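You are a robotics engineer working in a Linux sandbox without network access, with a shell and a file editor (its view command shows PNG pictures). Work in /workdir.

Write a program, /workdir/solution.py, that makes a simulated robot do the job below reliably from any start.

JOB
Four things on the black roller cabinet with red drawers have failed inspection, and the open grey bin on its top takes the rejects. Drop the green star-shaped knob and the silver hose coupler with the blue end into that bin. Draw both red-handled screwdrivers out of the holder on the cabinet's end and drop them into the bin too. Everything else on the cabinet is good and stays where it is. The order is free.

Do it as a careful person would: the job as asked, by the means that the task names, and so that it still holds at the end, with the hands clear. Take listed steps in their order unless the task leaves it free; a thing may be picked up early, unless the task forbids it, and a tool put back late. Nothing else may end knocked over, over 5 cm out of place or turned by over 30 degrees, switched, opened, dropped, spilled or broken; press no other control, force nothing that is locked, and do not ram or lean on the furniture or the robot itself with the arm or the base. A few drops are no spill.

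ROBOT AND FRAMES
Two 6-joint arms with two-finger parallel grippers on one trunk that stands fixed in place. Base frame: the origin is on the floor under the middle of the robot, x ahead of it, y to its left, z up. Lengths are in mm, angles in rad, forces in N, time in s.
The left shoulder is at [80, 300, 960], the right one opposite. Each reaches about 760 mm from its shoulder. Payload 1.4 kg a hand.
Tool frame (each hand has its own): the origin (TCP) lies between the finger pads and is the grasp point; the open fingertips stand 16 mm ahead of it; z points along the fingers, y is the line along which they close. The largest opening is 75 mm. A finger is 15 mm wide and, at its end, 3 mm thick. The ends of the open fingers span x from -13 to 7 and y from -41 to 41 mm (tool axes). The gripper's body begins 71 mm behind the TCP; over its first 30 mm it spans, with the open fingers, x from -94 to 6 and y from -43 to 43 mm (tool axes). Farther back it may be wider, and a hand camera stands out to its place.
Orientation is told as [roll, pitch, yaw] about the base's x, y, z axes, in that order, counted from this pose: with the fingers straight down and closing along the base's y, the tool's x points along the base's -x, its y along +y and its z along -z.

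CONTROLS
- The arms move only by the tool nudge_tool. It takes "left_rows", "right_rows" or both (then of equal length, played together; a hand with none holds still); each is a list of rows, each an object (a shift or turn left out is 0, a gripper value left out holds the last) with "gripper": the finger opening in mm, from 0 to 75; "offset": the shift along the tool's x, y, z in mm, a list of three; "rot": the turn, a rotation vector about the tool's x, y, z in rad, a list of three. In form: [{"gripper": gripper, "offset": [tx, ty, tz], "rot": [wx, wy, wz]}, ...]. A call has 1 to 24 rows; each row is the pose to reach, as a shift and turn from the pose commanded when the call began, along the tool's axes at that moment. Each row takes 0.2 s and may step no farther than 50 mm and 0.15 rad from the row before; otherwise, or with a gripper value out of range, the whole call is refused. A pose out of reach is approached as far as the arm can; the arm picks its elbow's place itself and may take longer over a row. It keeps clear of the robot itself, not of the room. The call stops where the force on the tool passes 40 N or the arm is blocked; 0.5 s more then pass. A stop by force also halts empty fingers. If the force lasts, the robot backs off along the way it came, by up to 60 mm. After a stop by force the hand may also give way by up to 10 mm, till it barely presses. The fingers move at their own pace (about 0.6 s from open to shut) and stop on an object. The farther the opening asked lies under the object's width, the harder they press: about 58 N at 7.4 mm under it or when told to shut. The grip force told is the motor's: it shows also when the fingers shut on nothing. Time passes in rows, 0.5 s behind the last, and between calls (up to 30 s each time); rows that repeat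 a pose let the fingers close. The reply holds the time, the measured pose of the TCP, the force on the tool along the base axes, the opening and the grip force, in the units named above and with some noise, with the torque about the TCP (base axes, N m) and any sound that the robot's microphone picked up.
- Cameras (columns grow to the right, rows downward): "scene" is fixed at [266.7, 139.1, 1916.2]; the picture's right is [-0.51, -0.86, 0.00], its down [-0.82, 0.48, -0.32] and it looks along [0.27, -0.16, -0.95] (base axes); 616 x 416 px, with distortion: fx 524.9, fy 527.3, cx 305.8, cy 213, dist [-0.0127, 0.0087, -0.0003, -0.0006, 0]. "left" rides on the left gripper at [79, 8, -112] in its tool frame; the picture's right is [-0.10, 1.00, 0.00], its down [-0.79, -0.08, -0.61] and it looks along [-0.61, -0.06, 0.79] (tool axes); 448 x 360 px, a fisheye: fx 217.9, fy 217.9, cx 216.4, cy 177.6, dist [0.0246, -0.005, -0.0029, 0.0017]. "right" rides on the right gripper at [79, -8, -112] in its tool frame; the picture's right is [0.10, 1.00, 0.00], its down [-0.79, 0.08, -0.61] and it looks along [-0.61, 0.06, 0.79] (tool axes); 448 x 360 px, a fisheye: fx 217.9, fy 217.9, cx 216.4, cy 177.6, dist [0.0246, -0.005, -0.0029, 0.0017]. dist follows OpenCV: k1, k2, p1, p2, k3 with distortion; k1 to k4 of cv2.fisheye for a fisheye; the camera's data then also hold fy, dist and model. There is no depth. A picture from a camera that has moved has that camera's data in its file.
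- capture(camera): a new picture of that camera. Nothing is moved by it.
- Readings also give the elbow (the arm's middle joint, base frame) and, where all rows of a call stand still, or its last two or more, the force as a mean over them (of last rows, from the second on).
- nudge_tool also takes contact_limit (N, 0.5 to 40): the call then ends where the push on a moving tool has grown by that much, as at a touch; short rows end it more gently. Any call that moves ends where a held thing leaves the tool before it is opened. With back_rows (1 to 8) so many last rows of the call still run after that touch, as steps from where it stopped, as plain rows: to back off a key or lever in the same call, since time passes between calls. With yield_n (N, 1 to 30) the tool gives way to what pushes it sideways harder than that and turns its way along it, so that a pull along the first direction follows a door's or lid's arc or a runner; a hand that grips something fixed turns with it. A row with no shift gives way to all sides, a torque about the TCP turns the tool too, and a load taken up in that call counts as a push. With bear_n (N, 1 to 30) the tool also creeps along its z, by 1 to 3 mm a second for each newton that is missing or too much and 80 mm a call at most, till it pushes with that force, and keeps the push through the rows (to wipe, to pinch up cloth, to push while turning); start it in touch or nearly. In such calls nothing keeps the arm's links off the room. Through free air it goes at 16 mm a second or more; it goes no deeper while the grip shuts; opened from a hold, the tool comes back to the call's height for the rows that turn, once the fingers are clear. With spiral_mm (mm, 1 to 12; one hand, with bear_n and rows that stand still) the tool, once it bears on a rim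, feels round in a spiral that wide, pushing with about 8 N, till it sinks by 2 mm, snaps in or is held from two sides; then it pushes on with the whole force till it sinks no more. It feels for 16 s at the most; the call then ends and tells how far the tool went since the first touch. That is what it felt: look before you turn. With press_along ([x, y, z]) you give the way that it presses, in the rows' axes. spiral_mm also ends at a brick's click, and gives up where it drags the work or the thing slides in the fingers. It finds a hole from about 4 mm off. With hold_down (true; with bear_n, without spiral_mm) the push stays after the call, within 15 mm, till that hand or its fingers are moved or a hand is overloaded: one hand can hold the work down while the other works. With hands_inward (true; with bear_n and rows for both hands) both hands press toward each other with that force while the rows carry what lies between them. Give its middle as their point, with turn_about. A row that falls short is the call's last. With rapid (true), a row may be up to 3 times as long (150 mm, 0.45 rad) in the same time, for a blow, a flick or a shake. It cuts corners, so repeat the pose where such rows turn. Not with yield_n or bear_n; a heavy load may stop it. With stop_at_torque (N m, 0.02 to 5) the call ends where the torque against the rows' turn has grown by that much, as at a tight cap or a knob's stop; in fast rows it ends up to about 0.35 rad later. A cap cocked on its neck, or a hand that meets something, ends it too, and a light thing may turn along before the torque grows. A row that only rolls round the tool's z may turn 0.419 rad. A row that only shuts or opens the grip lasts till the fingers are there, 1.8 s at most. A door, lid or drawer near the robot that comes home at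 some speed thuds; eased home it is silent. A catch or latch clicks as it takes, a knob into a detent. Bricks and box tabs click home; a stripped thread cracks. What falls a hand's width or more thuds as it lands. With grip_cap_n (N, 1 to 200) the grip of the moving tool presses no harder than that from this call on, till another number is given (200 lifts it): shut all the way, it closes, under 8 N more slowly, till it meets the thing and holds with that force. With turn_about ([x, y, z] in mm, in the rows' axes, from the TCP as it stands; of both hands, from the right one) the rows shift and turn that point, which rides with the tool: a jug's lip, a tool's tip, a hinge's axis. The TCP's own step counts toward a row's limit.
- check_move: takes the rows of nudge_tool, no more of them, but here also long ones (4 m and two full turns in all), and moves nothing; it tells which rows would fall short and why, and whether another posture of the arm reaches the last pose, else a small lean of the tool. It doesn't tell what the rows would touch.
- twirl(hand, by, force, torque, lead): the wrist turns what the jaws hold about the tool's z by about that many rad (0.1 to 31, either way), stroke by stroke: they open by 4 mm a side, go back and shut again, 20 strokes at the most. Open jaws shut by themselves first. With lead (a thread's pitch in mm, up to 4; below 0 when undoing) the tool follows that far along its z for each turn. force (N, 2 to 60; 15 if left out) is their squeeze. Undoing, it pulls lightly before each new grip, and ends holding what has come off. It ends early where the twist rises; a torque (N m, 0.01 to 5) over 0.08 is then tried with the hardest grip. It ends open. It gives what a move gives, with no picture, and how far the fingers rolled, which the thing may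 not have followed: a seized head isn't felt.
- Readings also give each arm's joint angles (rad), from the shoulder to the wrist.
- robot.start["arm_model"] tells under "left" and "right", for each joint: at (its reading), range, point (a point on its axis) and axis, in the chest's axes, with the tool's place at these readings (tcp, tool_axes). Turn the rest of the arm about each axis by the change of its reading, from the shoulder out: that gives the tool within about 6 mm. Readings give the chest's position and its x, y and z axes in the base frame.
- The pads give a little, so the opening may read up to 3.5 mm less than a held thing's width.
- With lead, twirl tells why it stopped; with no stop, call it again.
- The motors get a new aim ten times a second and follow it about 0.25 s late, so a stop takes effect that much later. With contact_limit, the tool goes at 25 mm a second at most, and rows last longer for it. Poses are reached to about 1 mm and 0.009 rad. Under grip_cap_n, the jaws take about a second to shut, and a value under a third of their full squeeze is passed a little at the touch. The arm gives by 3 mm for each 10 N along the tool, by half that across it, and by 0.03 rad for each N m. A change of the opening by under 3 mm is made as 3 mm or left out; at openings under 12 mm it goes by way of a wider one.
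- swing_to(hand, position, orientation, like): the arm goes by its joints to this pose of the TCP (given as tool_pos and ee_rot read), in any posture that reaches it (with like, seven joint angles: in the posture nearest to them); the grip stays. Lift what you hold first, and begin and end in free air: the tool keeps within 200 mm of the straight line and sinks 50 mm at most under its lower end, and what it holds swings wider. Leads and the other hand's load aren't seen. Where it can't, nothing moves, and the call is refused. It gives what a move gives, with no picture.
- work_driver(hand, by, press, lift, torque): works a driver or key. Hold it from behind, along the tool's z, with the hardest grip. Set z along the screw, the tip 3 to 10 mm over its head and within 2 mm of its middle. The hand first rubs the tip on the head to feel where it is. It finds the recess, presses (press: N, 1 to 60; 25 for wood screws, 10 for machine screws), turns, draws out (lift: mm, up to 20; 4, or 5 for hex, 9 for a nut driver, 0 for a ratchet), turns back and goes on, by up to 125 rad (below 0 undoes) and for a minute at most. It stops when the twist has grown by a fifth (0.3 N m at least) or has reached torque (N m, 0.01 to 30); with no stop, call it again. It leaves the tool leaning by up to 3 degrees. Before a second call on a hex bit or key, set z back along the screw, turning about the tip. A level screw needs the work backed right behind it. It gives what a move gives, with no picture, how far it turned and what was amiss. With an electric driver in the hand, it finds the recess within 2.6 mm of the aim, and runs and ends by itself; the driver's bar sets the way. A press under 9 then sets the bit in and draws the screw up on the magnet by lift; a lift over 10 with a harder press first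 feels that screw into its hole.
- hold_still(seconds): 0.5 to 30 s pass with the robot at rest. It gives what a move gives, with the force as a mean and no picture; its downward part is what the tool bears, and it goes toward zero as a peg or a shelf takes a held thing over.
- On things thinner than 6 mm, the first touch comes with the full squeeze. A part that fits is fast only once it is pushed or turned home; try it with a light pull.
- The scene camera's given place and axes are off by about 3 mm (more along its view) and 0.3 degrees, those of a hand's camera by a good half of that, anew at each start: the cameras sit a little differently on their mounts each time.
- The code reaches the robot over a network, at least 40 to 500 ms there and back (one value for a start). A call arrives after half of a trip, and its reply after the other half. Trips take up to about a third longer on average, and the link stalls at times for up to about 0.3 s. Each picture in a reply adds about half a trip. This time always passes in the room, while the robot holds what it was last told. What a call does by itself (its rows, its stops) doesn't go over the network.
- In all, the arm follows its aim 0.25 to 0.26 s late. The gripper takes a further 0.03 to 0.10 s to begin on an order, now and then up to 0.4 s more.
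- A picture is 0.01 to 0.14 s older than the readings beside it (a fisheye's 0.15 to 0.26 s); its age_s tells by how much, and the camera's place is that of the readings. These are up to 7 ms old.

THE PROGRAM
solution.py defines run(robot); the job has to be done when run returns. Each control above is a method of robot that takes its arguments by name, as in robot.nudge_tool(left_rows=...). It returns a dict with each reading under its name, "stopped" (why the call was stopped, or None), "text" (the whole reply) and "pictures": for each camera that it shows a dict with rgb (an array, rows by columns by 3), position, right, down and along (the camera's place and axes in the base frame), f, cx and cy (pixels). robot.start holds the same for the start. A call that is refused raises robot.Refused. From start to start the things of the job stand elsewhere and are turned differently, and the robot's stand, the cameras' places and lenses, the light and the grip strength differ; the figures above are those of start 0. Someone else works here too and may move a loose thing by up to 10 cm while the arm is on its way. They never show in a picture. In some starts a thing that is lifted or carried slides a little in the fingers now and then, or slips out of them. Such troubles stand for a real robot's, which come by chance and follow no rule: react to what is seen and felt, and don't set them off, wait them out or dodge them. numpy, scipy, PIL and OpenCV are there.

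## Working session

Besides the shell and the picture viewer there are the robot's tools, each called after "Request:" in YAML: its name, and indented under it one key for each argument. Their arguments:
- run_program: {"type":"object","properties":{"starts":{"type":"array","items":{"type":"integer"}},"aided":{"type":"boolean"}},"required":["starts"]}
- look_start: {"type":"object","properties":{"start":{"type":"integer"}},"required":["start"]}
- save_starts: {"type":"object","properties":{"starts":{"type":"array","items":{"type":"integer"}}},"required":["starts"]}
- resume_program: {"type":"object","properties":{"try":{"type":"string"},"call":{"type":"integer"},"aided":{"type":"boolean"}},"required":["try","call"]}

Start 0 reads:
clock: 0.0
left_tool_pos: [396.6, 303.1, 885.6]
left_ee_rot: [0.007, 0.0, 0.002]
left_wrist_force: [-0.2, -0.3, -0.2]
left_ft_torque: [0.03, 0.03, 0.01]
left_opening: 75.1
left_finger_force: 0.0
left_joint angles: [-0.005, 0.464, 0.0, 1.628, 1.049, 1.578, -0.003]
left_elbow: [198.1, 300.9, 1196.1]
right_tool_pos: [396.9, -302.6, 884.3]
right_ee_rot: [-0.007, 0.0, 0.0]
right_wrist_force: [-0.3, -0.3, 0.6]
right_ft_torque: [-0.01, 0.0, 0.03]
right_opening: 75.1
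right_finger_force: 0.1
right_joint angles: [-0.003, 0.466, 0.0, 1.63, 1.044, 1.578, -0.003]
right_elbow: [199.1, -301.0, 1196.1]
chest position: [0.1, -0.2, 959.8]
chest axes: [[1.0, 0.0, 0.0], [0.0, 1.0, 0.0], [0.0, 0.0, 1.0]]
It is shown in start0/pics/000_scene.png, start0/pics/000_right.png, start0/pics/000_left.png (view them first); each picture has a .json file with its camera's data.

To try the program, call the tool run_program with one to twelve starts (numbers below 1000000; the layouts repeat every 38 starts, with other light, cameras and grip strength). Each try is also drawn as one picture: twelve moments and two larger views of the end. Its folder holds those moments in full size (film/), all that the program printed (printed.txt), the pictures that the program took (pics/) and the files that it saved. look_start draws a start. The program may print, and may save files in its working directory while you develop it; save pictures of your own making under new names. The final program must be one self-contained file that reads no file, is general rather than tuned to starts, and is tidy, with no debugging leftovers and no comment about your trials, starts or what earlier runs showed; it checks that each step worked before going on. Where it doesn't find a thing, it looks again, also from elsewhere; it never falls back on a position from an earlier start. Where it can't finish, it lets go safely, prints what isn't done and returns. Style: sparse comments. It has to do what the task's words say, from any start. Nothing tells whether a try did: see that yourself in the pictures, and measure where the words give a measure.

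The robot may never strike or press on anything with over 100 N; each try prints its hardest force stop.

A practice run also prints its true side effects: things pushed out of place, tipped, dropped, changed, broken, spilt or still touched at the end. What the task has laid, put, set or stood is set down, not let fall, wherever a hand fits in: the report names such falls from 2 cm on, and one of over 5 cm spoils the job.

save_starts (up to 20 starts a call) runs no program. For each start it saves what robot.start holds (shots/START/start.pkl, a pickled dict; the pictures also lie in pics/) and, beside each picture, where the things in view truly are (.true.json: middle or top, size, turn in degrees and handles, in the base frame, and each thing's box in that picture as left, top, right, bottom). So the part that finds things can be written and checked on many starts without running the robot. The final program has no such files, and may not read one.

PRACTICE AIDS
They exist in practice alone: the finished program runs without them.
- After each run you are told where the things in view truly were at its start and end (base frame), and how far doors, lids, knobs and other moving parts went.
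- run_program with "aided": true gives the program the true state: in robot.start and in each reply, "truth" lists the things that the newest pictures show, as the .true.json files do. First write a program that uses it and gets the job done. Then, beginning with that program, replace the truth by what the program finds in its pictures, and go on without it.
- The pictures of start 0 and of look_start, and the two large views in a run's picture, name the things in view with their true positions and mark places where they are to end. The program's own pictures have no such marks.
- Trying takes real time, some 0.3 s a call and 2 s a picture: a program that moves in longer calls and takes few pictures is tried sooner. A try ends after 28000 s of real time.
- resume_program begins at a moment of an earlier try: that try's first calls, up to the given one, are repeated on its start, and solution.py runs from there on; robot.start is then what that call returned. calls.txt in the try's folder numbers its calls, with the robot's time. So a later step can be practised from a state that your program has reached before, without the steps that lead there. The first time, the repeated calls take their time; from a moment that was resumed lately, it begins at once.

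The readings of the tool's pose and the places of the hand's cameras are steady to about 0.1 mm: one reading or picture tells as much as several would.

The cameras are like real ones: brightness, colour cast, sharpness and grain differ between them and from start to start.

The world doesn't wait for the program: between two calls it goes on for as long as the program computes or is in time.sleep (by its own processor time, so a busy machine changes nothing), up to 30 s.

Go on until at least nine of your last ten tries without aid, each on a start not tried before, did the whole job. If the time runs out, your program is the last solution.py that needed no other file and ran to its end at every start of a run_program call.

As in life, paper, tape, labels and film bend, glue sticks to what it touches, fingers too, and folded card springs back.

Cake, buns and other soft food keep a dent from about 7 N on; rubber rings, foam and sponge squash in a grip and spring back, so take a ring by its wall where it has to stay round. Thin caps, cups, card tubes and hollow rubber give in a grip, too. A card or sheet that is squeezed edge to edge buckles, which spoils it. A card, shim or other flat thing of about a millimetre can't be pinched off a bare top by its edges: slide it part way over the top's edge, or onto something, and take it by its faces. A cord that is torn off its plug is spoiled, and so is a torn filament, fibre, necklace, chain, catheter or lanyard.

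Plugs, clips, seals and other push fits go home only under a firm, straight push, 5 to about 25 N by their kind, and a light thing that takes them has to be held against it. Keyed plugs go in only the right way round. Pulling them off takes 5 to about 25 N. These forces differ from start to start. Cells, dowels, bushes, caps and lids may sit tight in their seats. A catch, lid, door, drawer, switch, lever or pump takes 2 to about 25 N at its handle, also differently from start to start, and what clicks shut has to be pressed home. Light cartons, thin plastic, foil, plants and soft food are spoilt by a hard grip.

```bash
cd /workdir; ls -laR . | head -50; cat start0/pics/*.json; nproc; free -g; python3 -c "import sys, numpy, scipy, cv2, PIL; print(sys.version, numpy.__version__, scipy.__version__, cv2.__version__, PIL.__version__)"; pip list 2>/dev/null
```

```text
.:
total 16
drwxr-xr-x  4 agent agent 4096 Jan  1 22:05 .
drwxr-xr-x 22 root  root  4096 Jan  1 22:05 ..
drwxr-xr-x  2 agent agent 4096 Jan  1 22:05 pics
drwxr-xr-x  3 agent agent 4096 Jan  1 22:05 start0

./pics:
total 8
drwxr-xr-x 2 agent agent 4096 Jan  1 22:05 .
drwxr-xr-x 4 agent agent 4096 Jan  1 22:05 ..

./start0:
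total 12
drwxr-xr-x 3 agent agent 4096 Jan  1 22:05 .
drwxr-xr-x 4 agent agent 4096 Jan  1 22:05 ..
drwxr-xr-x 2 agent agent 4096 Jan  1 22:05 pics

./start0/pics:
total 832
drwxr-xr-x 2 agent agent   4096 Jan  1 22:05 .
drwxr-xr-x 3 agent agent   4096 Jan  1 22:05 ..
-rw-r--r-- 1 agent agent    272 Jan  1  1970 000_left.json
-rw-r--r-- 1 agent agent 242821 Jan  1  1970 000_left.png
-rw-r--r-- 1 agent agent    273 Jan  1  1970 000_right.json
-rw-r--r-- 1 agent agent 241010 Jan  1  1970 000_right.png
-rw-r--r-- 1 agent agent    276 Jan  1  1970 000_scene.json
-rw-r--r-- 1 agent agent 343236 Jan  1  1970 000_scene.png
{"position": [318.4, 310.3, 998.0], "right": [0.0964, 0.9953, 0.0061], "down": [0.7866, -0.0799, 0.6122], "along": [0.6099, -0.0543, -0.7906], "f": 217.9, "cx": 216.4, "cy": 177.6, "fy": 217.9, "dist": [0.0246, -0.005, -0.0029, 0.0017], "model": "fisheye", "age_s": 0.198}{"position": [318.0, -308.6, 997.1], "right": [-0.0967, 0.9953, -0.0067], "down": [0.7862, 0.0805, 0.6126], "along": [0.6103, 0.0539, -0.7904], "f": 217.9, "cx": 216.4, "cy": 177.6, "fy": 217.9, "dist": [0.0246, -0.005, -0.0029, 0.0017], "model": "fisheye", "age_s": 0.186}{"position": [266.7, 139.1, 1916.2], "right": [-0.5092, -0.8606, 0.0], "down": [-0.8159, 0.4828, -0.3183], "along": [0.2739, -0.1621, -0.948], "f": 524.9, "cx": 305.8, "cy": 213.0, "fy": 527.3, "dist": [-0.0127, 0.0087, -0.0003, -0.0006, 0], "model": "radial", "age_s": 0.068}2
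               total        used        free      shared  buff/cache   available
Mem:               3           0           3           0           0           3
Swap:              0           0           0
3.13.15 (main, Aug  5 2026, 12:25:43) [GCC 15.3.0] 2.3.5 1.16.1 4.12.0 12.3.0
```

View /workdir/start0/pics/000_scene.png

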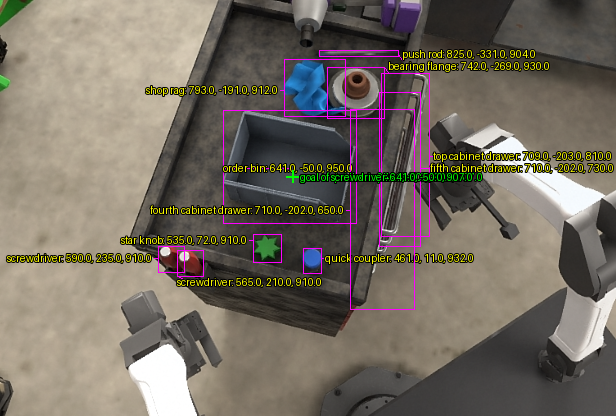

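View /workdir/start0/pics/000_right.png

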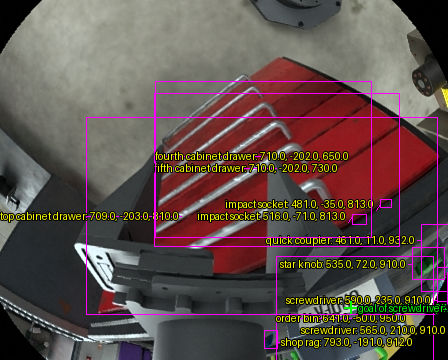

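View /workdir/start0/pics/000_left.png

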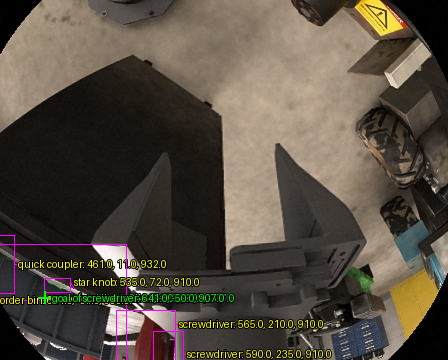

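Request:
save_starts:
  starts: [0,1,2,3,4,5,6,7,8,9,10,11,12,13,14,15,16,17,18,19]

```text
shots/0: start.pkl, pics/000_scene.true.json, pics/000_right.true.json, pics/000_left.true.json
shots/1: start.pkl, pics/000_scene.true.json, pics/000_right.true.json, pics/000_left.true.json
shots/2: start.pkl, pics/000_scene.true.json, pics/000_right.true.json, pics/000_left.true.json
shots/3: start.pkl, pics/000_scene.true.json, pics/000_right.true.json, pics/000_left.true.json
shots/4: start.pkl, pics/000_scene.true.json, pics/000_right.true.json, pics/000_left.true.json
shots/5: start.pkl, pics/000_scene.true.json, pics/000_right.true.json, pics/000_left.true.json
shots/6: start.pkl, pics/000_scene.true.json, pics/000_right.true.json, pics/000_left.true.json
shots/7: start.pkl, pics/000_scene.true.json, pics/000_right.true.json, pics/000_left.true.json
shots/8: start.pkl, pics/000_scene.true.json, pics/000_right.true.json, pics/000_left.true.json
shots/9: start.pkl, pics/000_scene.true.json, pics/000_right.true.json, pics/000_left.true.json
shots/10: start.pkl, pics/000_scene.true.json, pics/000_right.true.json, pics/000_left.true.json
shots/11: start.pkl, pics/000_scene.true.json, pics/000_right.true.json, pics/000_left.true.json
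shots/12: start.pkl, pics/000_scene.true.json, pics/000_right.true.json, pics/000_left.true.json
shots/13: start.pkl, pics/000_scene.true.json, pics/000_right.true.json, pics/000_left.true.json
shots/14: start.pkl, pics/000_scene.true.json, pics/000_right.true.json, pics/000_left.true.json
shots/15: start.pkl, pics/000_scene.true.json, pics/000_right.true.json, pics/000_left.true.json
shots/16: start.pkl, pics/000_scene.true.json, pics/000_right.true.json, pics/000_left.true.json
shots/17: start.pkl, pics/000_scene.true.json, pics/000_right.true.json, pics/000_left.true.json
shots/18: start.pkl, pics/000_scene.true.json, pics/000_right.true.json, pics/000_left.true.json
shots/19: start.pkl, pics/000_scene.true.json, pics/000_right.true.json, pics/000_left.true.json
```

```bash
cd /workdir; ls -R shots/0; cat shots/0/pics/000_scene.true.json; echo; python3 -c "
import pickle
d=pickle.load(open('shots/0/start.pkl','rb'))
for k,v in d.items():
    if k=='pictures':
        for c,p in v.items(): print(c,{a:(b if a!='rgb' else (b.shape,b.dtype)) for a,b in p.items()})
    else: print(k,':',v)
"
```

```text
shots/0:
pics
start.pkl

shots/0/pics:
000_left.json
000_left.png
000_left.true.json
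000_right.json
000_right.png
000_right.true.json
000_scene.json
000_scene.png
000_scene.true.json
{"time_s": 0.0, "things": [{"name": "quick coupler", "centre": [461.0, 11.0, 932.0], "size": [35.0, 35.0, 64.0], "yaw": -16.0, "tilt": 0, "foot_top_z": [900.0, 964.0], "box": [303, 248, 321, 273]}, {"name": "order bin", "centre": [641.0, -50.0, 950.0], "size": [150.0, 230.0, 100.0], "yaw": -43.0, "tilt": 0, "foot_top_z": [900.0, 1000.0], "box": [223, 110, 356, 223]}, {"name": "star knob", "centre": [535.0, 72.0, 910.0], "size": [53.0, 55.0, 20.0], "yaw": -99.0, "tilt": 0, "foot_top_z": [900.0, 920.0], "box": [253, 234, 281, 262]}, {"name": "screwdriver", "centre": [565.0, 210.0, 910.0], "size": [220.0, 31.0, 31.0], "yaw": 153.0, "tilt": 90, "foot_top_z": [800.0, 1020.0], "box": [177, 250, 203, 276]}, {"name": "screwdriver", "centre": [590.0, 235.0, 910.0], "size": [220.0, 31.0, 31.0], "yaw": 153.0, "tilt": 90, "foot_top_z": [800.0, 1020.0], "box": [158, 246, 184, 272]}, {"name": "impact socket", "centre": [516.0, -71.0, 813.0], "size": [23.0, 23.0, 40.0], "yaw": 45.0, "tilt": 0, "foot_top_z": [793.0, 833.0]}, {"name": "impact socket", "centre": [481.0, -35.0, 813.0], "size": [19.0, 19.0, 40.0], "yaw": 45.0, "tilt": 0, "foot_top_z": [793.0, 833.0]}, {"name": "top cabinet drawer", "centre": [709.0, -203.0, 810.0], "handles": [[584.0, -328.0, 826.0]], "moves": "slides", "axis": [-0.71, -0.71, 0.0], "now": 0.0, "shut_open": [0.0, 360.0], "box": [381, 73, 429, 236]}, {"name": "bearing flange", "centre": [742.0, -269.0, 930.0], "size": [119.0, 119.0, 60.0], "yaw": 45.0, "tilt": 0, "foot_top_z": [900.0, 960.0], "box": [327, 67, 384, 118]}, {"name": "fifth cabinet drawer", "centre": [710.0, -202.0, 730.0], "handles": [[584.0, -328.0, 745.0]], "moves": "slides", "axis": [-0.71, -0.71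, 0.0], "now": 0.0, "shut_open": [0.0, 360.0], "box": [379, 92, 420, 246]}, {"name": "fourth cabinet drawer", "centre": [710.0, -202.0, 650.0], "handles": [[584.0, -328.0, 665.0]], "moves": "slides", "axis": [-0.71, -0.71, 0.0], "now": 0.0, "shut_open": [0.0, 360.0], "box": [350, 109, 414, 309]}, {"name": "shop rag", "centre": [793.0, -191.0, 912.0], "corners": [[725.0, -170.0, 930.0], [710.0, -220.0, 936.0], [877.0, -219.0, 901.0], [838.0, -143.0, 901.0]], "top_z": 943.0, "own_corners": [[877.0, -219.0, 901.0], [821.0, -136.0, 901.0], [710.0, -220.0, 936.0], [799.0, -143.0, 906.0]], "lies_open": 0.44, "box": [284, 59, 345, 116]}, {"name": "push rod", "centre": [825.0, -331.0, 904.0], "size": [180.0, 9.0, 10.0], "yaw": 60.0, "tilt": 30, "foot_top_z": [898.0, 911.0], "box": [319, 50, 398, 56]}]}
stopped : None
text : clock: 0.0
left_tool_pos: [396.6, 303.1, 885.6]
left_ee_rot: [0.007, 0.0, 0.002]
left_wrist_force: [-0.2, -0.3, -0.2]
left_ft_torque: [0.03, 0.03, 0.01]
left_opening: 75.1
left_finger_force: 0.0
left_joint angles: [-0.005, 0.464, 0.0, 1.628, 1.049, 1.578, -0.003]
left_elbow: [198.1, 300.9, 1196.1]
right_tool_pos: [396.9, -302.6, 884.3]
right_ee_rot: [-0.007, 0.0, 0.0]
right_wrist_force: [-0.3, -0.3, 0.6]
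right_ft_torque: [-0.01, 0.0, 0.03]
right_opening: 75.1
right_finger_force: 0.1
right_joint angles: [-0.003, 0.466, 0.0, 1.63, 1.044, 1.578, -0.003]
right_elbow: [199.1, -301.0, 1196.1]
chest position: [0.1, -0.2, 959.8]
chest axes: [[1.0, 0.0, 0.0], [0.0, 1.0, 0.0], [0.0, 0.0, 1.0]]
clock : 0.0
left_tool_pos : [396.6, 303.1, 885.6]
left_ee_rot : [0.007, 0.0, 0.002]
left_wrist_force : [-0.2, -0.3, -0.2]
left_ft_torque : [0.03, 0.03, 0.01]
left_opening : 75.1
left_finger_force : 0.0
left_joint angles : [-0.005, 0.464, 0.0, 1.628, 1.049, 1.578, -0.003]
left_elbow : [198.1, 300.9, 1196.1]
right_tool_pos : [396.9, -302.6, 884.3]
right_ee_rot : [-0.007, 0.0, 0.0]
right_wrist_force : [-0.3, -0.3, 0.6]
right_ft_torque : [-0.01, 0.0, 0.03]
right_opening : 75.1
right_finger_force : 0.1
right_joint angles : [-0.003, 0.466, 0.0, 1.63, 1.044, 1.578, -0.003]
right_elbow : [199.1, -301.0, 1196.1]
chest position : [0.1, -0.2, 959.8]
chest axes : [[1.0, 0.0, 0.0], [0.0, 1.0, 0.0], [0.0, 0.0, 1.0]]
scene {'position': array([ 266.7,  139.1, 1916.2]), 'right': array([-0.5092, -0.8606,  0.    ]), 'down': array([-0.8159,  0.4828, -0.3183]), 'along': array([ 0.2739, -0.1621, -0.948 ]), 'f': 524.9, 'cx': 305.8, 'cy': 213.0, 'fy': 527.3, 'dist': array([-0.0127,  0.0087, -0.0003, -0.0006,  0.    ]), 'model': 'radial', 'age_s': 0.068, 'rgb': ((416, 616, 3), dtype('uint8'))}
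right {'position': array([ 318. , -308.6,  997.1]), 'right': array([-0.0967,  0.9953, -0.0067]), 'down': array([0.7862, 0.0805, 0.6126]), 'along': array([ 0.6103,  0.0539, -0.7904]), 'f': 217.9, 'cx': 216.4, 'cy': 177.6, 'fy': 217.9, 'dist': array([ 0.0246, -0.005 , -0.0029,  0.0017]), 'model': 'fisheye', 'age_s': 0.186, 'rgb': ((360, 448, 3), dtype('uint8'))}
left {'position': array([318.4, 310.3, 998. ]), 'right': array([0.0964, 0.9953, 0.0061]), 'down': array([ 0.7866, -0.0799,  0.6122]), 'along': array([ 0.6099, -0.0543, -0.7906]), 'f': 217.9, 'cx': 216.4, 'cy': 177.6, 'fy': 217.9, 'dist': array([ 0.0246, -0.005 , -0.0029,  0.0017]), 'model': 'fisheye', 'age_s': 0.198, 'rgb': ((360, 448, 3), dtype('uint8'))}
arm_model : {'left': {'at': [-0.00559, 0.46478, 0.0, 1.62804, 1.04894, 1.57725, -0.00384], 'range': [[-2.58309, 3.01942], [-1.53589, 2.05949], [0.0, 0.0], [0.03491, 3.05433], [-1.53589, 1.53589], [0.03491, 3.10669], [-2.05949, 2.05949]], 'point': [[60.0, 300.0, -40.9], [80.0, 300.1, 0.0], [80.0, 300.1, 0.0], [198.3, 300.8, 236.0], [440.6, 302.1, 165.9], [480.1, 302.4, 91.8], [440.6, 302.4, 56.6]], 'axis': [[0.0, 0.0, -1.0], [-0.0056, 1.0, 0.0], [0.0, 0.0, 0.0], [-0.0056, 1.0, 0.0], [-0.0056, 1.0, 0.0], [1.0, 0.0056, -0.0001], [0.0001, -0.0064, 1.0]], 'slides': [False, False, False, False, False, False, False], 'tcp': [396.6, 303.1, -74.4], 'tool_axes': [[-1.0, -0.0018, 0.0001], [-0.0018, 1.0, 0.0064], [-0.0001, 0.0064, -1.0]]}, 'right': {'at': [-0.00419, 0.4667, 0.0, 1.63031, 1.04388, 1.57725, -0.00401], 'range': [[-2.58309, 3.01942], [-1.53589, 2.05949], [0.0, 0.0], [0.03491, 3.05433], [-1.53589, 1.53589], [0.03491, 3.10669], [-2.05949, 2.05949]], 'point': [[60.0, -300.0, -40.9], [80.0, -300.1, 0.0], [80.0, -300.1, 0.0], [198.8, -300.6, 235.8], [440.8, -301.6, 164.6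], [480.3, -301.8, 90.6], [440.9, -301.8, 55.3]], 'axis': [[0.0, 0.0, 1.0], [0.0042, 1.0, 0.0], [0.0, 0.0, 0.0], [0.0042, 1.0, 0.0], [0.0042, 1.0, 0.0], [-1.0, 0.0042, -0.0007], [0.0006, -0.0064, -1.0]], 'slides': [False, False, False, False, False, False, False], 'tcp': [396.9, -302.6, -75.8], 'tool_axes': [[-1.0, 0.0001, -0.0006], [0.0001, 1.0, -0.0064], [0.0006, -0.0064, -1.0]]}}
```

```bash
cd /workdir; mkdir -p dev view; cat > dev/mont.py <<'E'
import pickle,sys,numpy as np,cv2
def mont(ims,cols):
    h=max(i.shape[0] for i in ims);w=max(i.shape[1] for i in ims)
    rows=(len(ims)+cols-1)//cols
    M=np.zeros((rows*h,cols*w,3),np.uint8)
    for k,i in enumerate(ims): M[k//cols*h:k//cols*h+i.shape[0],k%cols*w:k%cols*w+i.shape[1]]=i
    return M
if __name__=='__main__':
    cam=sys.argv[1]; out=sys.argv[2]; ims=[]
    for s in sys.argv[3:]:
        d=pickle.load(open(f'shots/{s}/start.pkl','rb'))
        im=d['pictures'][cam]['rgb'][:,:,::-1].copy()
        cv2.putText(im,s,(5,20),0,0.7,(0,255,255),2); ims.append(im)
    cv2.imwrite(out,mont(ims,3))
E
python3 dev/mont.py scene view/a.png 0 1 2 3 4 5 6 7 8; python3 dev/mont.py scene view/b.png 9 10 11 12 13 14 15 16 17
python3 - <<'E'
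import json
for s in range(20):
    t={}
    L=[]
    for c in ['scene','left','right']:
        for x in json.load(open(f'/workdir/shots/{s}/pics/000_{c}.true.json'))['things']:
            k=(x['name'],tuple(x['centre']))
            if k not in t: t[k]=x
    print('---',s)
    for k,x in sorted(t.items()):
        if 'drawer' in x['name'] and 'top' not in x['name']: continue
        if 'socket' in x['name']: continue
        print('  ',x['name'],[int(v) for v in x['centre']],[int(v) for v in x.get('size',[])],x.get('yaw'),x.get('tilt'),x.get('foot_top_z'),x.get('axis',''))
E
```

```text
--- 0
   bearing flange [742, -269, 930] [119, 119, 60] 45.0 0 [900.0, 960.0] 
   order bin [641, -50, 950] [150, 230, 100] -43.0 0 [900.0, 1000.0] 
   push rod [825, -331, 904] [180, 9, 10] 60.0 30 [898.0, 911.0] 
   quick coupler [461, 11, 932] [35, 35, 64] -16.0 0 [900.0, 964.0] 
   screwdriver [565, 210, 910] [220, 31, 31] 153.0 90 [800.0, 1020.0] 
   screwdriver [590, 235, 910] [220, 31, 31] 153.0 90 [800.0, 1020.0] 
   shop rag [793, -191, 912] [] None None None 
   star knob [535, 72, 910] [53, 55, 20] -99.0 0 [900.0, 920.0] 
   top cabinet drawer [709, -203, 810] [] None None None [-0.71, -0.71, 0.0]
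--- 1
   bearing flange [636, -233, 930] [119, 119, 60] 45.0 0 [900.0, 960.0] 
   order bin [551, -5, 950] [150, 230, 100] -45.0 0 [900.0, 1000.0] 
   push rod [719, -296, 904] [180, 9, 10] 60.0 30 [898.0, 911.0] 
   quick coupler [397, -62, 932] [35, 35, 64] 125.0 0 [900.0, 964.0] 
   screwdriver [459, 245, 910] [220, 31, 31] 153.0 90 [800.0, 1020.0] 
   screwdriver [484, 270, 910] [220, 31, 31] 153.0 90 [800.0, 1020.0] 
   shop rag [687, -156, 912] [] None None None 
   star knob [420, 101, 910] [53, 55, 20] -40.0 0 [900.0, 920.0] 
   top cabinet drawer [603, -168, 810] [] None None None [-0.71, -0.71, 0.0]
--- 2
   bearing flange [636, -304, 930] [119, 119, 60] 45.0 0 [900.0, 960.0] 
   order bin [612, -28, 950] [150, 230, 100] 50.0 0 [900.0, 1000.0] 
   push rod [719, -366, 904] [180, 9, 10] 60.0 30 [898.0, 911.0] 
   quick coupler [443, -53, 932] [35, 35, 64] -30.0 0 [900.0, 964.0] 
   screwdriver [459, 175, 910] [220, 31, 31] 153.0 90 [800.0, 1020.0] 
   screwdriver [484, 199, 910] [220, 31, 31] 153.0 90 [800.0, 1020.0] 
   shop rag [687, -226, 912] [] None None None 
   star knob [389, -8, 910] [53, 55, 20] 37.0 0 [900.0, 920.0] 
   top cabinet drawer [603, -238, 810] [] None None None [-0.71, -0.71, 0.0]
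--- 3
   bearing flange [672, -198, 930] [119, 119, 60] 45.0 0 [900.0, 960.0] 
   order bin [607, 25, 950] [150, 230, 100] 131.0 0 [900.0, 1000.0] 
   push rod [754, -260, 904] [180, 9, 10] 60.0 30 [898.0, 911.0] 
   quick coupler [436, 57, 932] [35, 35, 64] 119.0 0 [900.0, 964.0] 
   screwdriver [494, 281, 910] [220, 31, 31] 153.0 90 [800.0, 1020.0] 
   screwdriver [519, 305, 910] [220, 31, 31] 153.0 90 [800.0, 1020.0] 
   shop rag [722, -120, 912] [] None None None 
   star knob [504, 105, 910] [53, 55, 20] 148.0 0 [900.0, 920.0] 
   top cabinet drawer [639, -132, 810] [] None None None [-0.71, -0.71, 0.0]
   wrench battery pack [783, -398, 969] [120, 76, 55] 145.0 91 [930.0, 1007.0] 
--- 4
   bearing flange [765, -215, 930] [119, 119, 60] 90.0 0 [900.0, 960.0] 
   order bin [546, 4, 950] [150, 230, 100] -80.0 0 [900.0, 1000.0] 
   quick coupler [438, -232, 932] [35, 35, 64] -84.0 0 [900.0, 964.0] 
   screwdriver [301, -2, 910] [220, 31, 31] -162.0 90 [800.0, 1020.0] 
   screwdriver [301, 33, 910] [220, 31, 31] -162.0 90 [800.0, 1020.0] 
   star knob [392, -163, 910] [53, 55, 20] 102.0 0 [900.0, 920.0] 
   top cabinet drawer [695, -192, 810] [] None None None [0.0, -1.0, 0.0]
--- 5
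   bearing flange [672, -269, 930] [119, 119, 60] 45.0 0 [900.0, 960.0] 
   order bin [615, -24, 950] [150, 230, 100] -83.0 0 [900.0, 1000.0] 
   quick coupler [455, -130, 932] [35, 35, 64] 74.0 0 [900.0, 964.0] 
   screwdriver [494, 210, 910] [220, 31, 31] 153.0 90 [800.0, 1020.0] 
   screwdriver [519, 235, 910] [220, 31, 31] 153.0 90 [800.0, 1020.0] 
   shop rag [722, -191, 912] [] None None None 
   star knob [380, -9, 910] [53, 55, 20] 50.0 0 [900.0, 920.0] 
   top cabinet drawer [639, -203, 810] [] None None None [-0.71, -0.71, 0.0]
--- 6
   bearing flange [636, -233, 930] [119, 119, 60] 45.0 0 [900.0, 960.0] 
   order bin [618, 58, 950] [150, 230, 100] 152.0 0 [900.0, 1000.0] 
   push rod [719, -296, 904] [180, 9, 10] 60.0 30 [898.0, 911.0] 
   quick coupler [394, -87, 932] [35, 35, 64] -152.0 0 [900.0, 964.0] 
   screwdriver [459, 245, 910] [220, 31, 31] 153.0 90 [800.0, 1020.0] 
   screwdriver [484, 270, 910] [220, 31, 31] 153.0 90 [800.0, 1020.0] 
   shop rag [687, -156, 912] [] None None None 
   star knob [464, 133, 910] [53, 55, 20] -24.0 0 [900.0, 920.0] 
   top cabinet drawer [603, -168, 810] [] None None None [-0.71, -0.71, 0.0]
--- 7
   bearing flange [601, -269, 930] [119, 119, 60] 45.0 0 [900.0, 960.0] 
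   order bin [544, -11, 950] [150, 230, 100] -56.0 0 [900.0, 1000.0] 
   push rod [684, -331, 904] [180, 9, 10] 60.0 30 [898.0, 911.0] 
   quick coupler [330, -50, 932] [35, 35, 64] -119.0 0 [900.0, 964.0] 
   screwdriver [424, 210, 910] [220, 31, 31] 153.0 90 [800.0, 1020.0] 
   screwdriver [448, 235, 910] [220, 31, 31] 153.0 90 [800.0, 1020.0] 
   shop rag [652, -191, 912] [] None None None 
   star knob [362, 33, 910] [53, 55, 20] -3.0 0 [900.0, 920.0] 
   top cabinet drawer [568, -203, 810] [] None None None [-0.71, -0.71, 0.0]
   wrench battery pack [712, -469, 969] [120, 76, 55] 145.0 91 [930.0, 1007.0] 
--- 8
   bearing flange [707, -233, 930] [119, 119, 60] 45.0 0 [900.0, 960.0] 
   order bin [637, -52, 950] [150, 230, 100] 134.0 0 [900.0, 1000.0] 
   push rod [790, -296, 904] [180, 9, 10] 60.0 30 [898.0, 911.0] 
   quick coupler [375, 4, 932] [35, 35, 64] 59.0 0 [900.0, 964.0] 
   screwdriver [530, 245, 910] [220, 31, 31] 153.0 90 [800.0, 1020.0] 
   screwdriver [554, 270, 910] [220, 31, 31] 153.0 90 [800.0, 1020.0] 
   shop rag [758, -156, 912] [] None None None 
   star knob [582, 119, 910] [53, 55, 20] 12.0 0 [900.0, 920.0] 
   top cabinet drawer [674, -168, 810] [] None None None [-0.71, -0.71, 0.0]
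--- 9
   bearing flange [707, -304, 930] [119, 119, 60] 45.0 0 [900.0, 960.0] 
   order bin [612, -97, 950] [150, 230, 100] 110.0 0 [900.0, 1000.0] 
   quick coupler [395, -63, 932] [35, 35, 64] 22.0 0 [900.0, 964.0] 
   screwdriver [530, 175, 910] [220, 31, 31] 153.0 90 [800.0, 1020.0] 
   screwdriver [554, 199, 910] [220, 31, 31] 153.0 90 [800.0, 1020.0] 
   star knob [493, 31, 910] [53, 55, 20] 28.0 0 [900.0, 920.0] 
   top cabinet drawer [674, -238, 810] [] None None None [-0.71, -0.71, 0.0]
--- 10
   bearing flange [601, -269, 930] [119, 119, 60] 45.0 0 [900.0, 960.0] 
   order bin [549, -4, 950] [150, 230, 100] -37.0 0 [900.0, 1000.0] 
   push rod [684, -331, 904] [180, 9, 10] 60.0 30 [898.0, 911.0] 
   quick coupler [381, -105, 932] [35, 35, 64] 30.0 0 [900.0, 964.0] 
   screwdriver [424, 210, 910] [220, 31, 31] 153.0 90 [800.0, 1020.0] 
   screwdriver [448, 235, 910] [220, 31, 31] 153.0 90 [800.0, 1020.0] 
   shop rag [652, -191, 912] [] None None None 
   star knob [372, 24, 910] [53, 55, 20] -148.0 0 [900.0, 920.0] 
   top cabinet drawer [568, -203, 810] [] None None None [-0.71, -0.71, 0.0]
   wrench battery pack [712, -469, 969] [120, 76, 55] 145.0 91 [930.0, 1007.0] 
--- 11
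   bearing flange [601, -269, 930] [119, 119, 60] 45.0 0 [900.0, 960.0] 
   order bin [511, -47, 950] [150, 230, 100] -48.0 0 [900.0, 1000.0] 
   push rod [684, -331, 904] [180, 9, 10] 60.0 30 [898.0, 911.0] 
   quick coupler [317, -40, 932] [35, 35, 64] 21.0 0 [900.0, 964.0] 
   screwdriver [424, 210, 910] [220, 31, 31] 153.0 90 [800.0, 1020.0] 
   screwdriver [448, 235, 910] [220, 31, 31] 153.0 90 [800.0, 1020.0] 
   shop rag [652, -191, 912] [] None None None 
   star knob [391, 73, 910] [53, 55, 20] -120.0 0 [900.0, 920.0] 
   top cabinet drawer [568, -203, 810] [] None None None [-0.71, -0.71, 0.0]
   wrench battery pack [712, -469, 969] [120, 76, 55] 145.0 91 [930.0, 1007.0] 
--- 12
   bearing flange [707, -233, 930] [119, 119, 60] 45.0 0 [900.0, 960.0] 
   order bin [629, 21, 950] [150, 230, 100] -28.0 0 [900.0, 1000.0] 
   push rod [790, -296, 904] [180, 9, 10] 60.0 30 [898.0, 911.0] 
   quick coupler [431, -28, 932] [35, 35, 64] 78.0 0 [900.0, 964.0] 
   screwdriver [530, 245, 910] [220, 31, 31] 153.0 90 [800.0, 1020.0] 
   screwdriver [554, 270, 910] [220, 31, 31] 153.0 90 [800.0, 1020.0] 
   shop rag [758, -156, 912] [] None None None 
   star knob [534, 146, 910] [53, 55, 20] 62.0 0 [900.0, 920.0] 
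   top cabinet drawer [674, -168, 810] [] None None None [-0.71, -0.71, 0.0]
   wrench battery pack [818, -433, 969] [120, 76, 55] 145.0 91 [930.0, 1007.0] 
--- 13
   bearing flange [601, -339, 930] [119, 119, 60] 45.0 0 [900.0, 960.0] 
   order bin [595, -13, 950] [150, 230, 100] -140.0 0 [900.0, 1000.0] 
   push rod [684, -402, 904] [180, 9, 10] 60.0 30 [898.0, 911.0] 
   quick coupler [361, -152, 932] [35, 35, 64] 75.0 0 [900.0, 964.0] 
   screwdriver [424, 139, 910] [220, 31, 31] 153.0 90 [800.0, 1020.0] 
   screwdriver [448, 164, 910] [220, 31, 31] 153.0 90 [800.0, 1020.0] 
   shop rag [652, -262, 912] [] None None None 
   star knob [359, -29, 910] [53, 55, 20] -7.0 0 [900.0, 920.0] 
   top cabinet drawer [568, -274, 810] [] None None None [-0.71, -0.71, 0.0]
--- 14
   bearing flange [765, -215, 930] [119, 119, 60] 90.0 0 [900.0, 960.0] 
   order bin [559, 6, 950] [150, 230, 100] 96.0 0 [900.0, 1000.0] 
   quick coupler [376, -276, 932] [35, 35, 64] -103.0 0 [900.0, 964.0] 
   screwdriver [301, -2, 910] [220, 31, 31] -162.0 90 [800.0, 1020.0] 
   screwdriver [301, 33, 910] [220, 31, 31] -162.0 90 [800.0, 1020.0] 
   star knob [399, -178, 910] [53, 55, 20] 62.0 0 [900.0, 920.0] 
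   top cabinet drawer [695, -192, 810] [] None None None [0.0, -1.0, 0.0]
--- 15
   bearing flange [707, -233, 930] [119, 119, 60] 45.0 0 [900.0, 960.0] 
   order bin [645, 48, 950] [150, 230, 100] -52.0 0 [900.0, 1000.0] 
   push rod [790, -296, 904] [180, 9, 10] 60.0 30 [898.0, 911.0] 
   quick coupler [472, -47, 932] [35, 35, 64] -108.0 0 [900.0, 964.0] 
   screwdriver [530, 245, 910] [220, 31, 31] 153.0 90 [800.0, 1020.0] 
   screwdriver [554, 270, 910] [220, 31, 31] 153.0 90 [800.0, 1020.0] 
   shop rag [758, -156, 912] [] None None None 
   star knob [459, 68, 910] [53, 55, 20] 116.0 0 [900.0, 920.0] 
   top cabinet drawer [674, -168, 810] [] None None None [-0.71, -0.71, 0.0]
   wrench battery pack [818, -433, 969] [120, 76, 55] 145.0 91 [930.0, 1007.0] 
--- 16
   bearing flange [672, -339, 930] [119, 119, 60] 45.0 0 [900.0, 960.0] 
   order bin [593, -141, 950] [150, 230, 100] -54.0 0 [900.0, 1000.0] 
   quick coupler [387, -78, 932] [35, 35, 64] -145.0 0 [900.0, 964.0] 
   screwdriver [494, 139, 910] [220, 31, 31] 153.0 90 [800.0, 1020.0] 
   screwdriver [519, 164, 910] [220, 31, 31] 153.0 90 [800.0, 1020.0] 
   shop rag [722, -262, 912] [] None None None 
   star knob [492, 33, 910] [53, 55, 20] -130.0 0 [900.0, 920.0] 
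   top cabinet drawer [639, -274, 810] [] None None None [-0.71, -0.71, 0.0]
--- 17
   bearing flange [707, -233, 930] [119, 119, 60] 45.0 0 [900.0, 960.0] 
   order bin [572, -29, 950] [150, 230, 100] 130.0 0 [900.0, 1000.0] 
   push rod [790, -296, 904] [180, 9, 10] 60.0 30 [898.0, 911.0] 
   quick coupler [472, 83, 932] [35, 35, 64] -65.0 0 [900.0, 964.0] 
   screwdriver [530, 245, 910] [220, 31, 31] 153.0 90 [800.0, 1020.0] 
   screwdriver [554, 270, 910] [220, 31, 31] 153.0 90 [800.0, 1020.0] 
   shop rag [758, -156, 912] [] None None None 
   star knob [551, 151, 910] [53, 55, 20] -125.0 0 [900.0, 920.0] 
   top cabinet drawer [674, -168, 810] [] None None None [-0.71, -0.71, 0.0]
   wrench battery pack [818, -433, 969] [120, 76, 55] 145.0 91 [930.0, 1007.0] 
--- 18
   bearing flange [672, -269, 930] [119, 119, 60] 45.0 0 [900.0, 960.0] 
   order bin [620, 52, 950] [150, 230, 100] -143.0 0 [900.0, 1000.0] 
   push rod [754, -331, 904] [180, 9, 10] 60.0 30 [898.0, 911.0] 
   quick coupler [448, -63, 932] [35, 35, 64] -135.0 0 [900.0, 964.0] 
   screwdriver [494, 210, 910] [220, 31, 31] 153.0 90 [800.0, 1020.0] 
   screwdriver [519, 235, 910] [220, 31, 31] 153.0 90 [800.0, 1020.0] 
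   shop rag [722, -191, 912] [] None None None 
   star knob [415, 16, 910] [53, 55, 20] 23.0 0 [900.0, 920.0] 
   top cabinet drawer [639, -203, 810] [] None None None [-0.71, -0.71, 0.0]
--- 19
   bearing flange [672, -339, 930] [119, 119, 60] 45.0 0 [900.0, 960.0] 
   order bin [649, -58, 950] [150, 230, 100] 48.0 0 [900.0, 1000.0] 
   quick coupler [473, -216, 932] [35, 35, 64] -94.0 0 [900.0, 964.0] 
   screwdriver [494, 139, 910] [220, 31, 31] 153.0 90 [800.0, 1020.0] 
   screwdriver [519, 164, 910] [220, 31, 31] 153.0 90 [800.0, 1020.0] 
   shop rag [722, -262, 912] [] None None None 
   star knob [431, -42, 910] [53, 55, 20] -173.0 0 [900.0, 920.0] 
   top cabinet drawer [639, -274, 810] [] None None None [-0.71, -0.71, 0.0]
```

View /workdir/view/a.png

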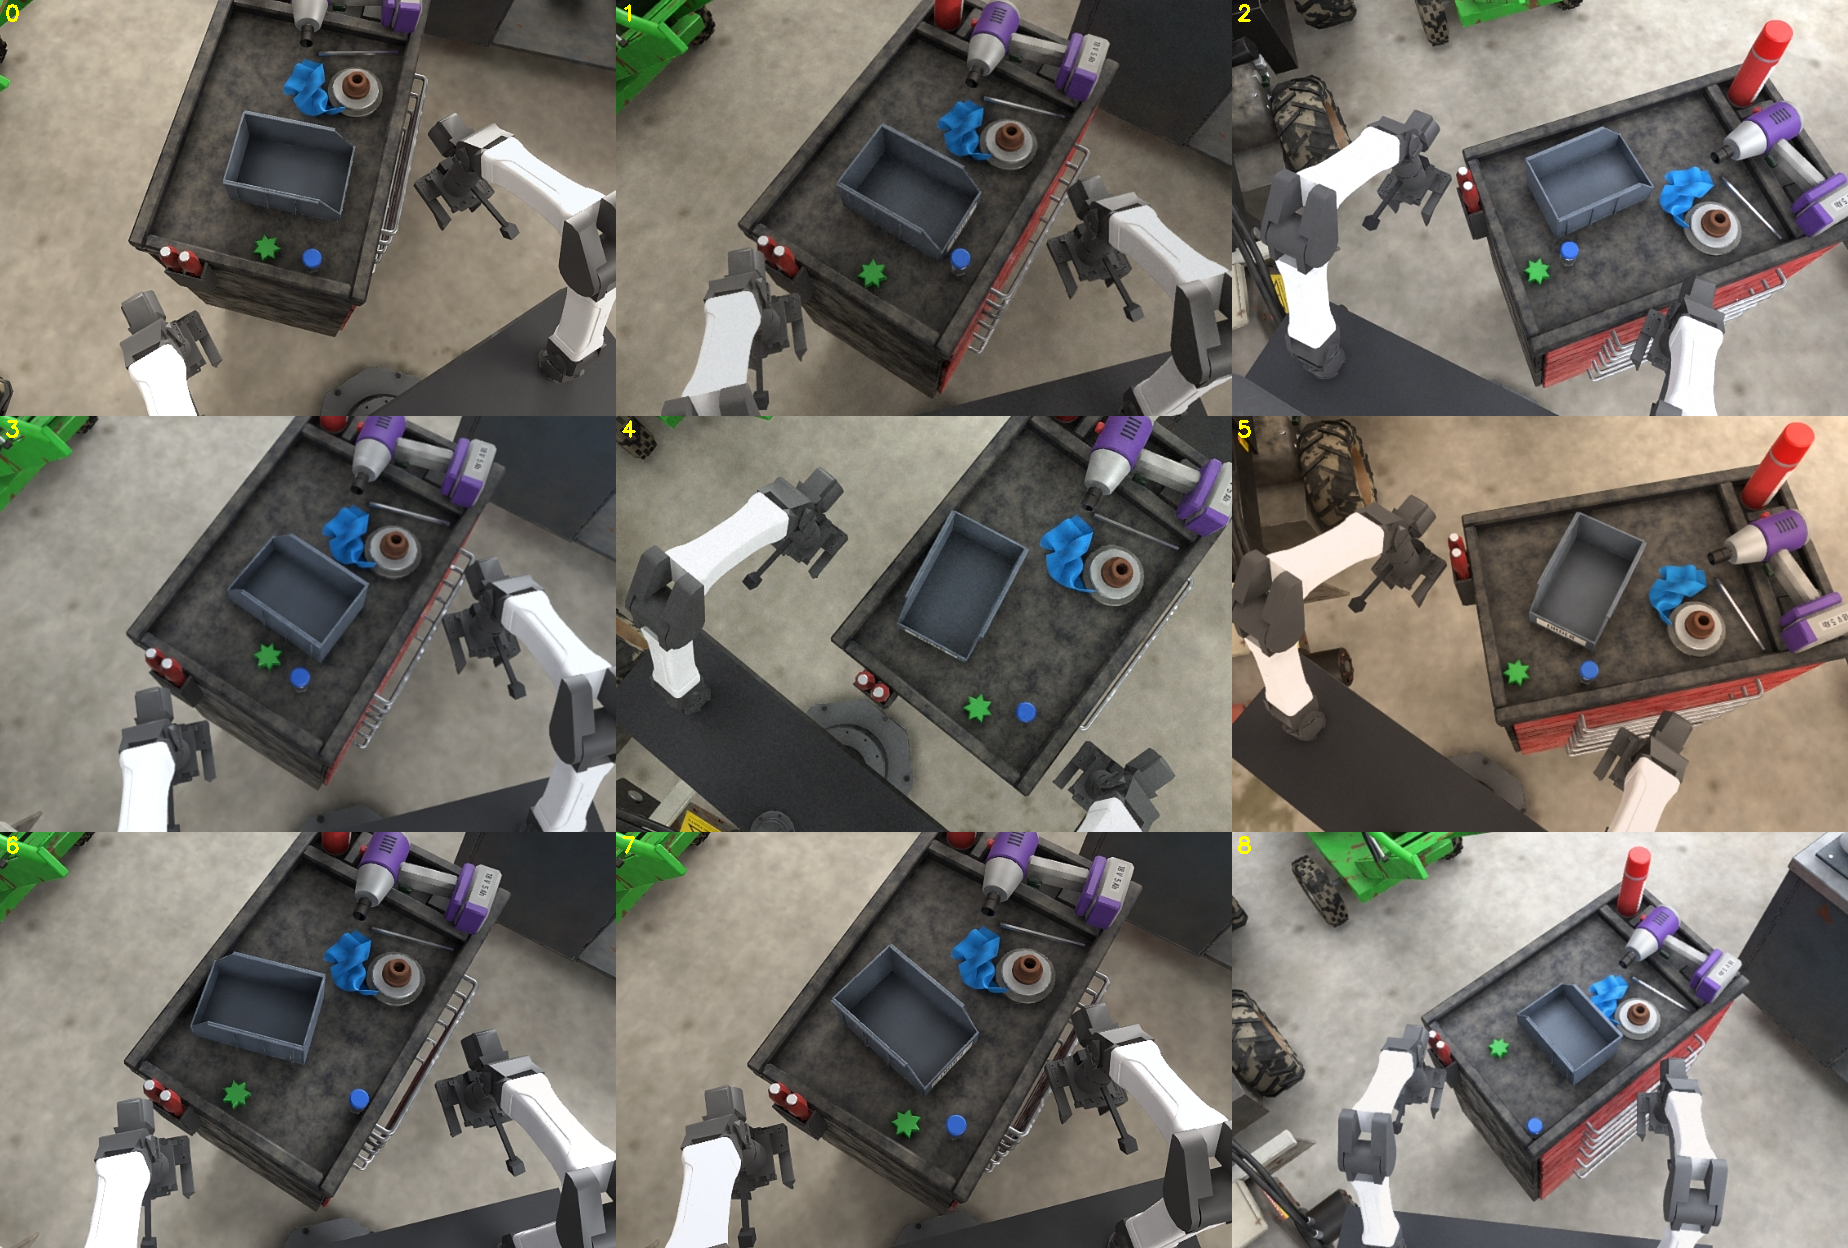

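View /workdir/view/b.png

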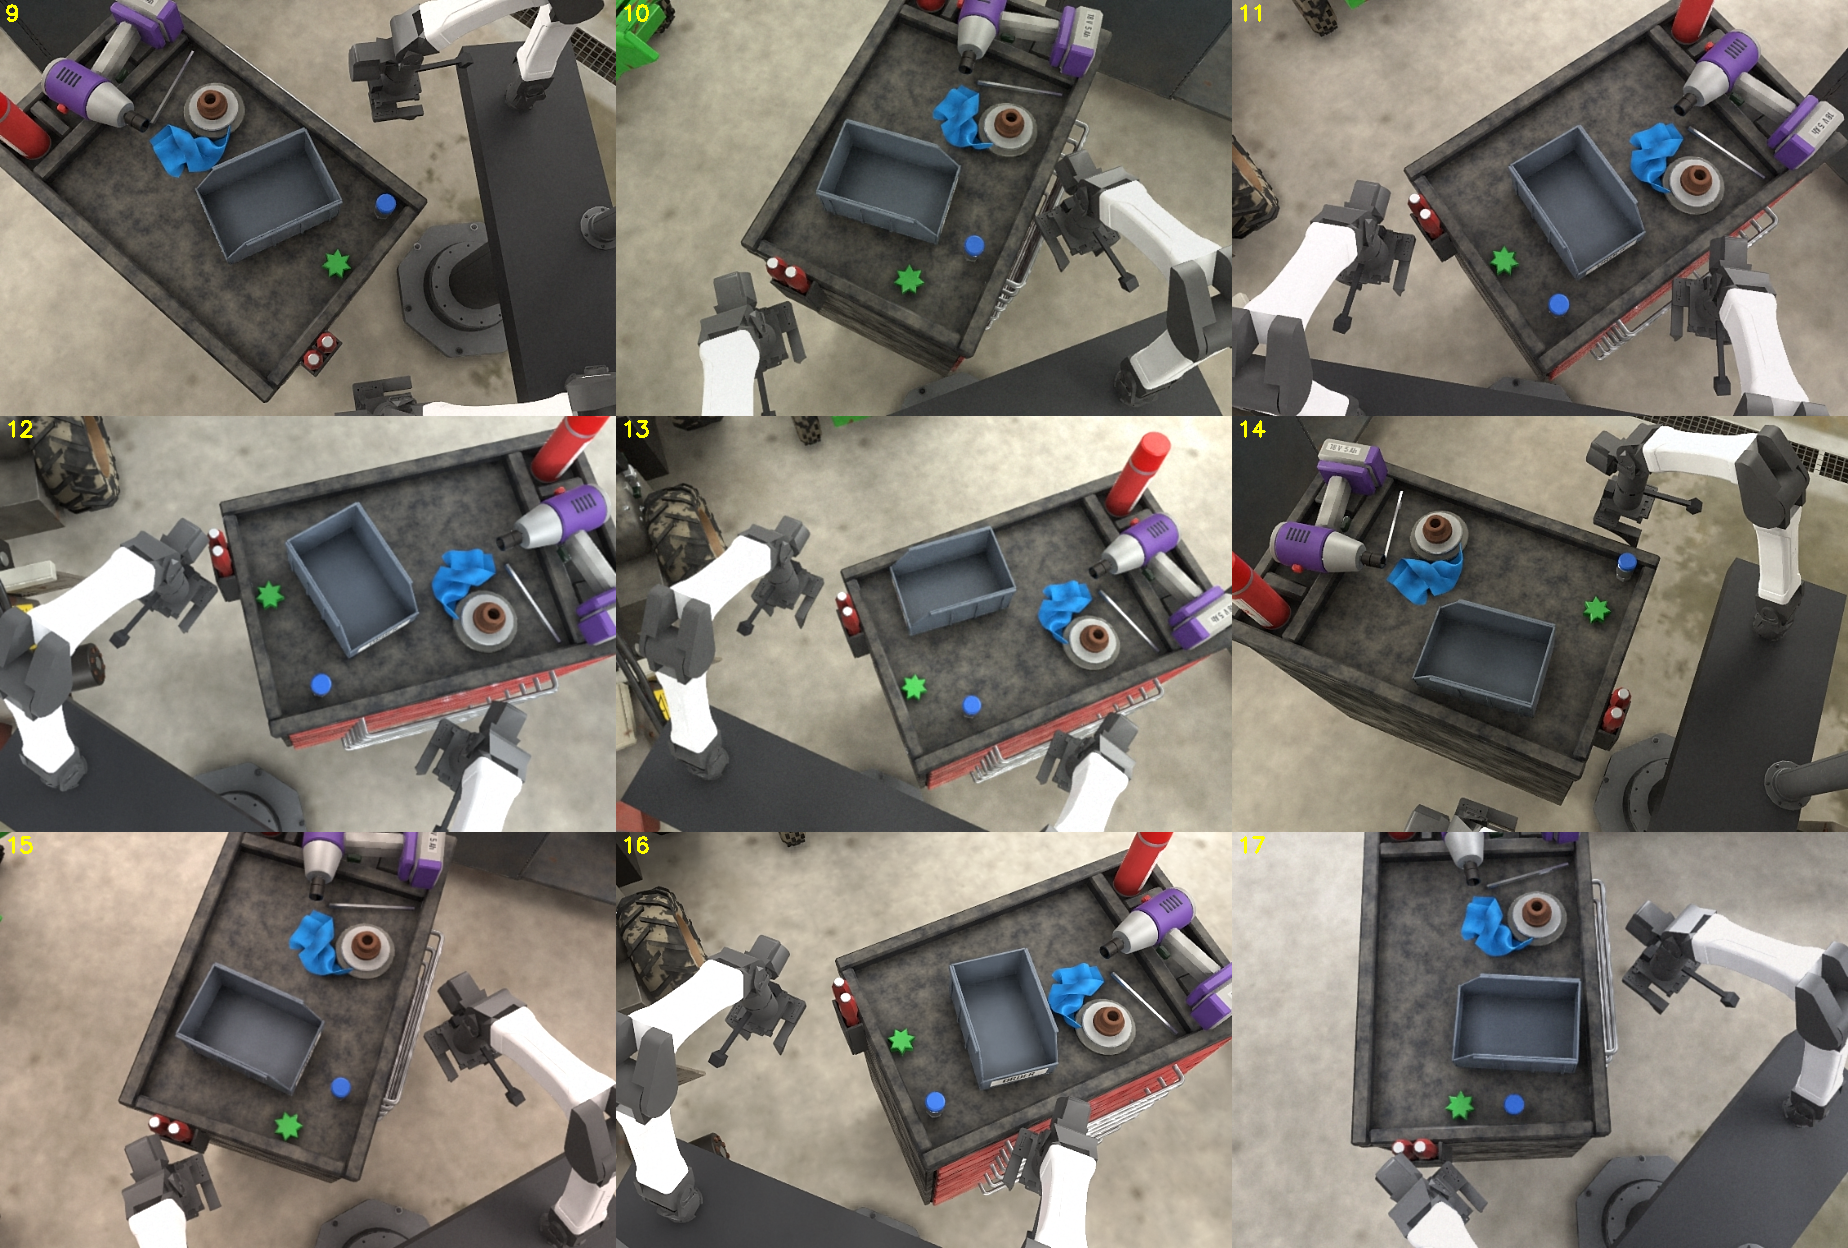

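Request:
save_starts:
  starts: [20,21,22,23,24,25,26,27,28,29,30,31,32,33,34,35,36,37]

```text
shots/20: start.pkl, pics/000_scene.true.json, pics/000_right.true.json, pics/000_left.true.json
shots/21: start.pkl, pics/000_scene.true.json, pics/000_right.true.json, pics/000_left.true.json
shots/22: start.pkl, pics/000_scene.true.json, pics/000_right.true.json, pics/000_left.true.json
shots/23: start.pkl, pics/000_scene.true.json, pics/000_right.true.json, pics/000_left.true.json
shots/24: start.pkl, pics/000_scene.true.json, pics/000_right.true.json, pics/000_left.true.json
shots/25: start.pkl, pics/000_scene.true.json, pics/000_right.true.json, pics/000_left.true.json
shots/26: start.pkl, pics/000_scene.true.json, pics/000_right.true.json, pics/000_left.true.json
shots/27: start.pkl, pics/000_scene.true.json, pics/000_right.true.json, pics/000_left.true.json
shots/28: start.pkl, pics/000_scene.true.json, pics/000_right.true.json, pics/000_left.true.json
shots/29: start.pkl, pics/000_scene.true.json, pics/000_right.true.json, pics/000_left.true.json
shots/30: start.pkl, pics/000_scene.true.json, pics/000_right.true.json, pics/000_left.true.json
shots/31: start.pkl, pics/000_scene.true.json, pics/000_right.true.json, pics/000_left.true.json
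shots/32: start.pkl, pics/000_scene.true.json, pics/000_right.true.json, pics/000_left.true.json
shots/33: start.pkl, pics/000_scene.true.json, pics/000_right.true.json, pics/000_left.true.json
shots/34: start.pkl, pics/000_scene.true.json, pics/000_right.true.json, pics/000_left.true.json
shots/35: start.pkl, pics/000_scene.true.json, pics/000_right.true.json, pics/000_left.true.json
shots/36: start.pkl, pics/000_scene.true.json, pics/000_right.true.json, pics/000_left.true.json
shots/37: start.pkl, pics/000_scene.true.json, pics/000_right.true.json, pics/000_left.true.json
```

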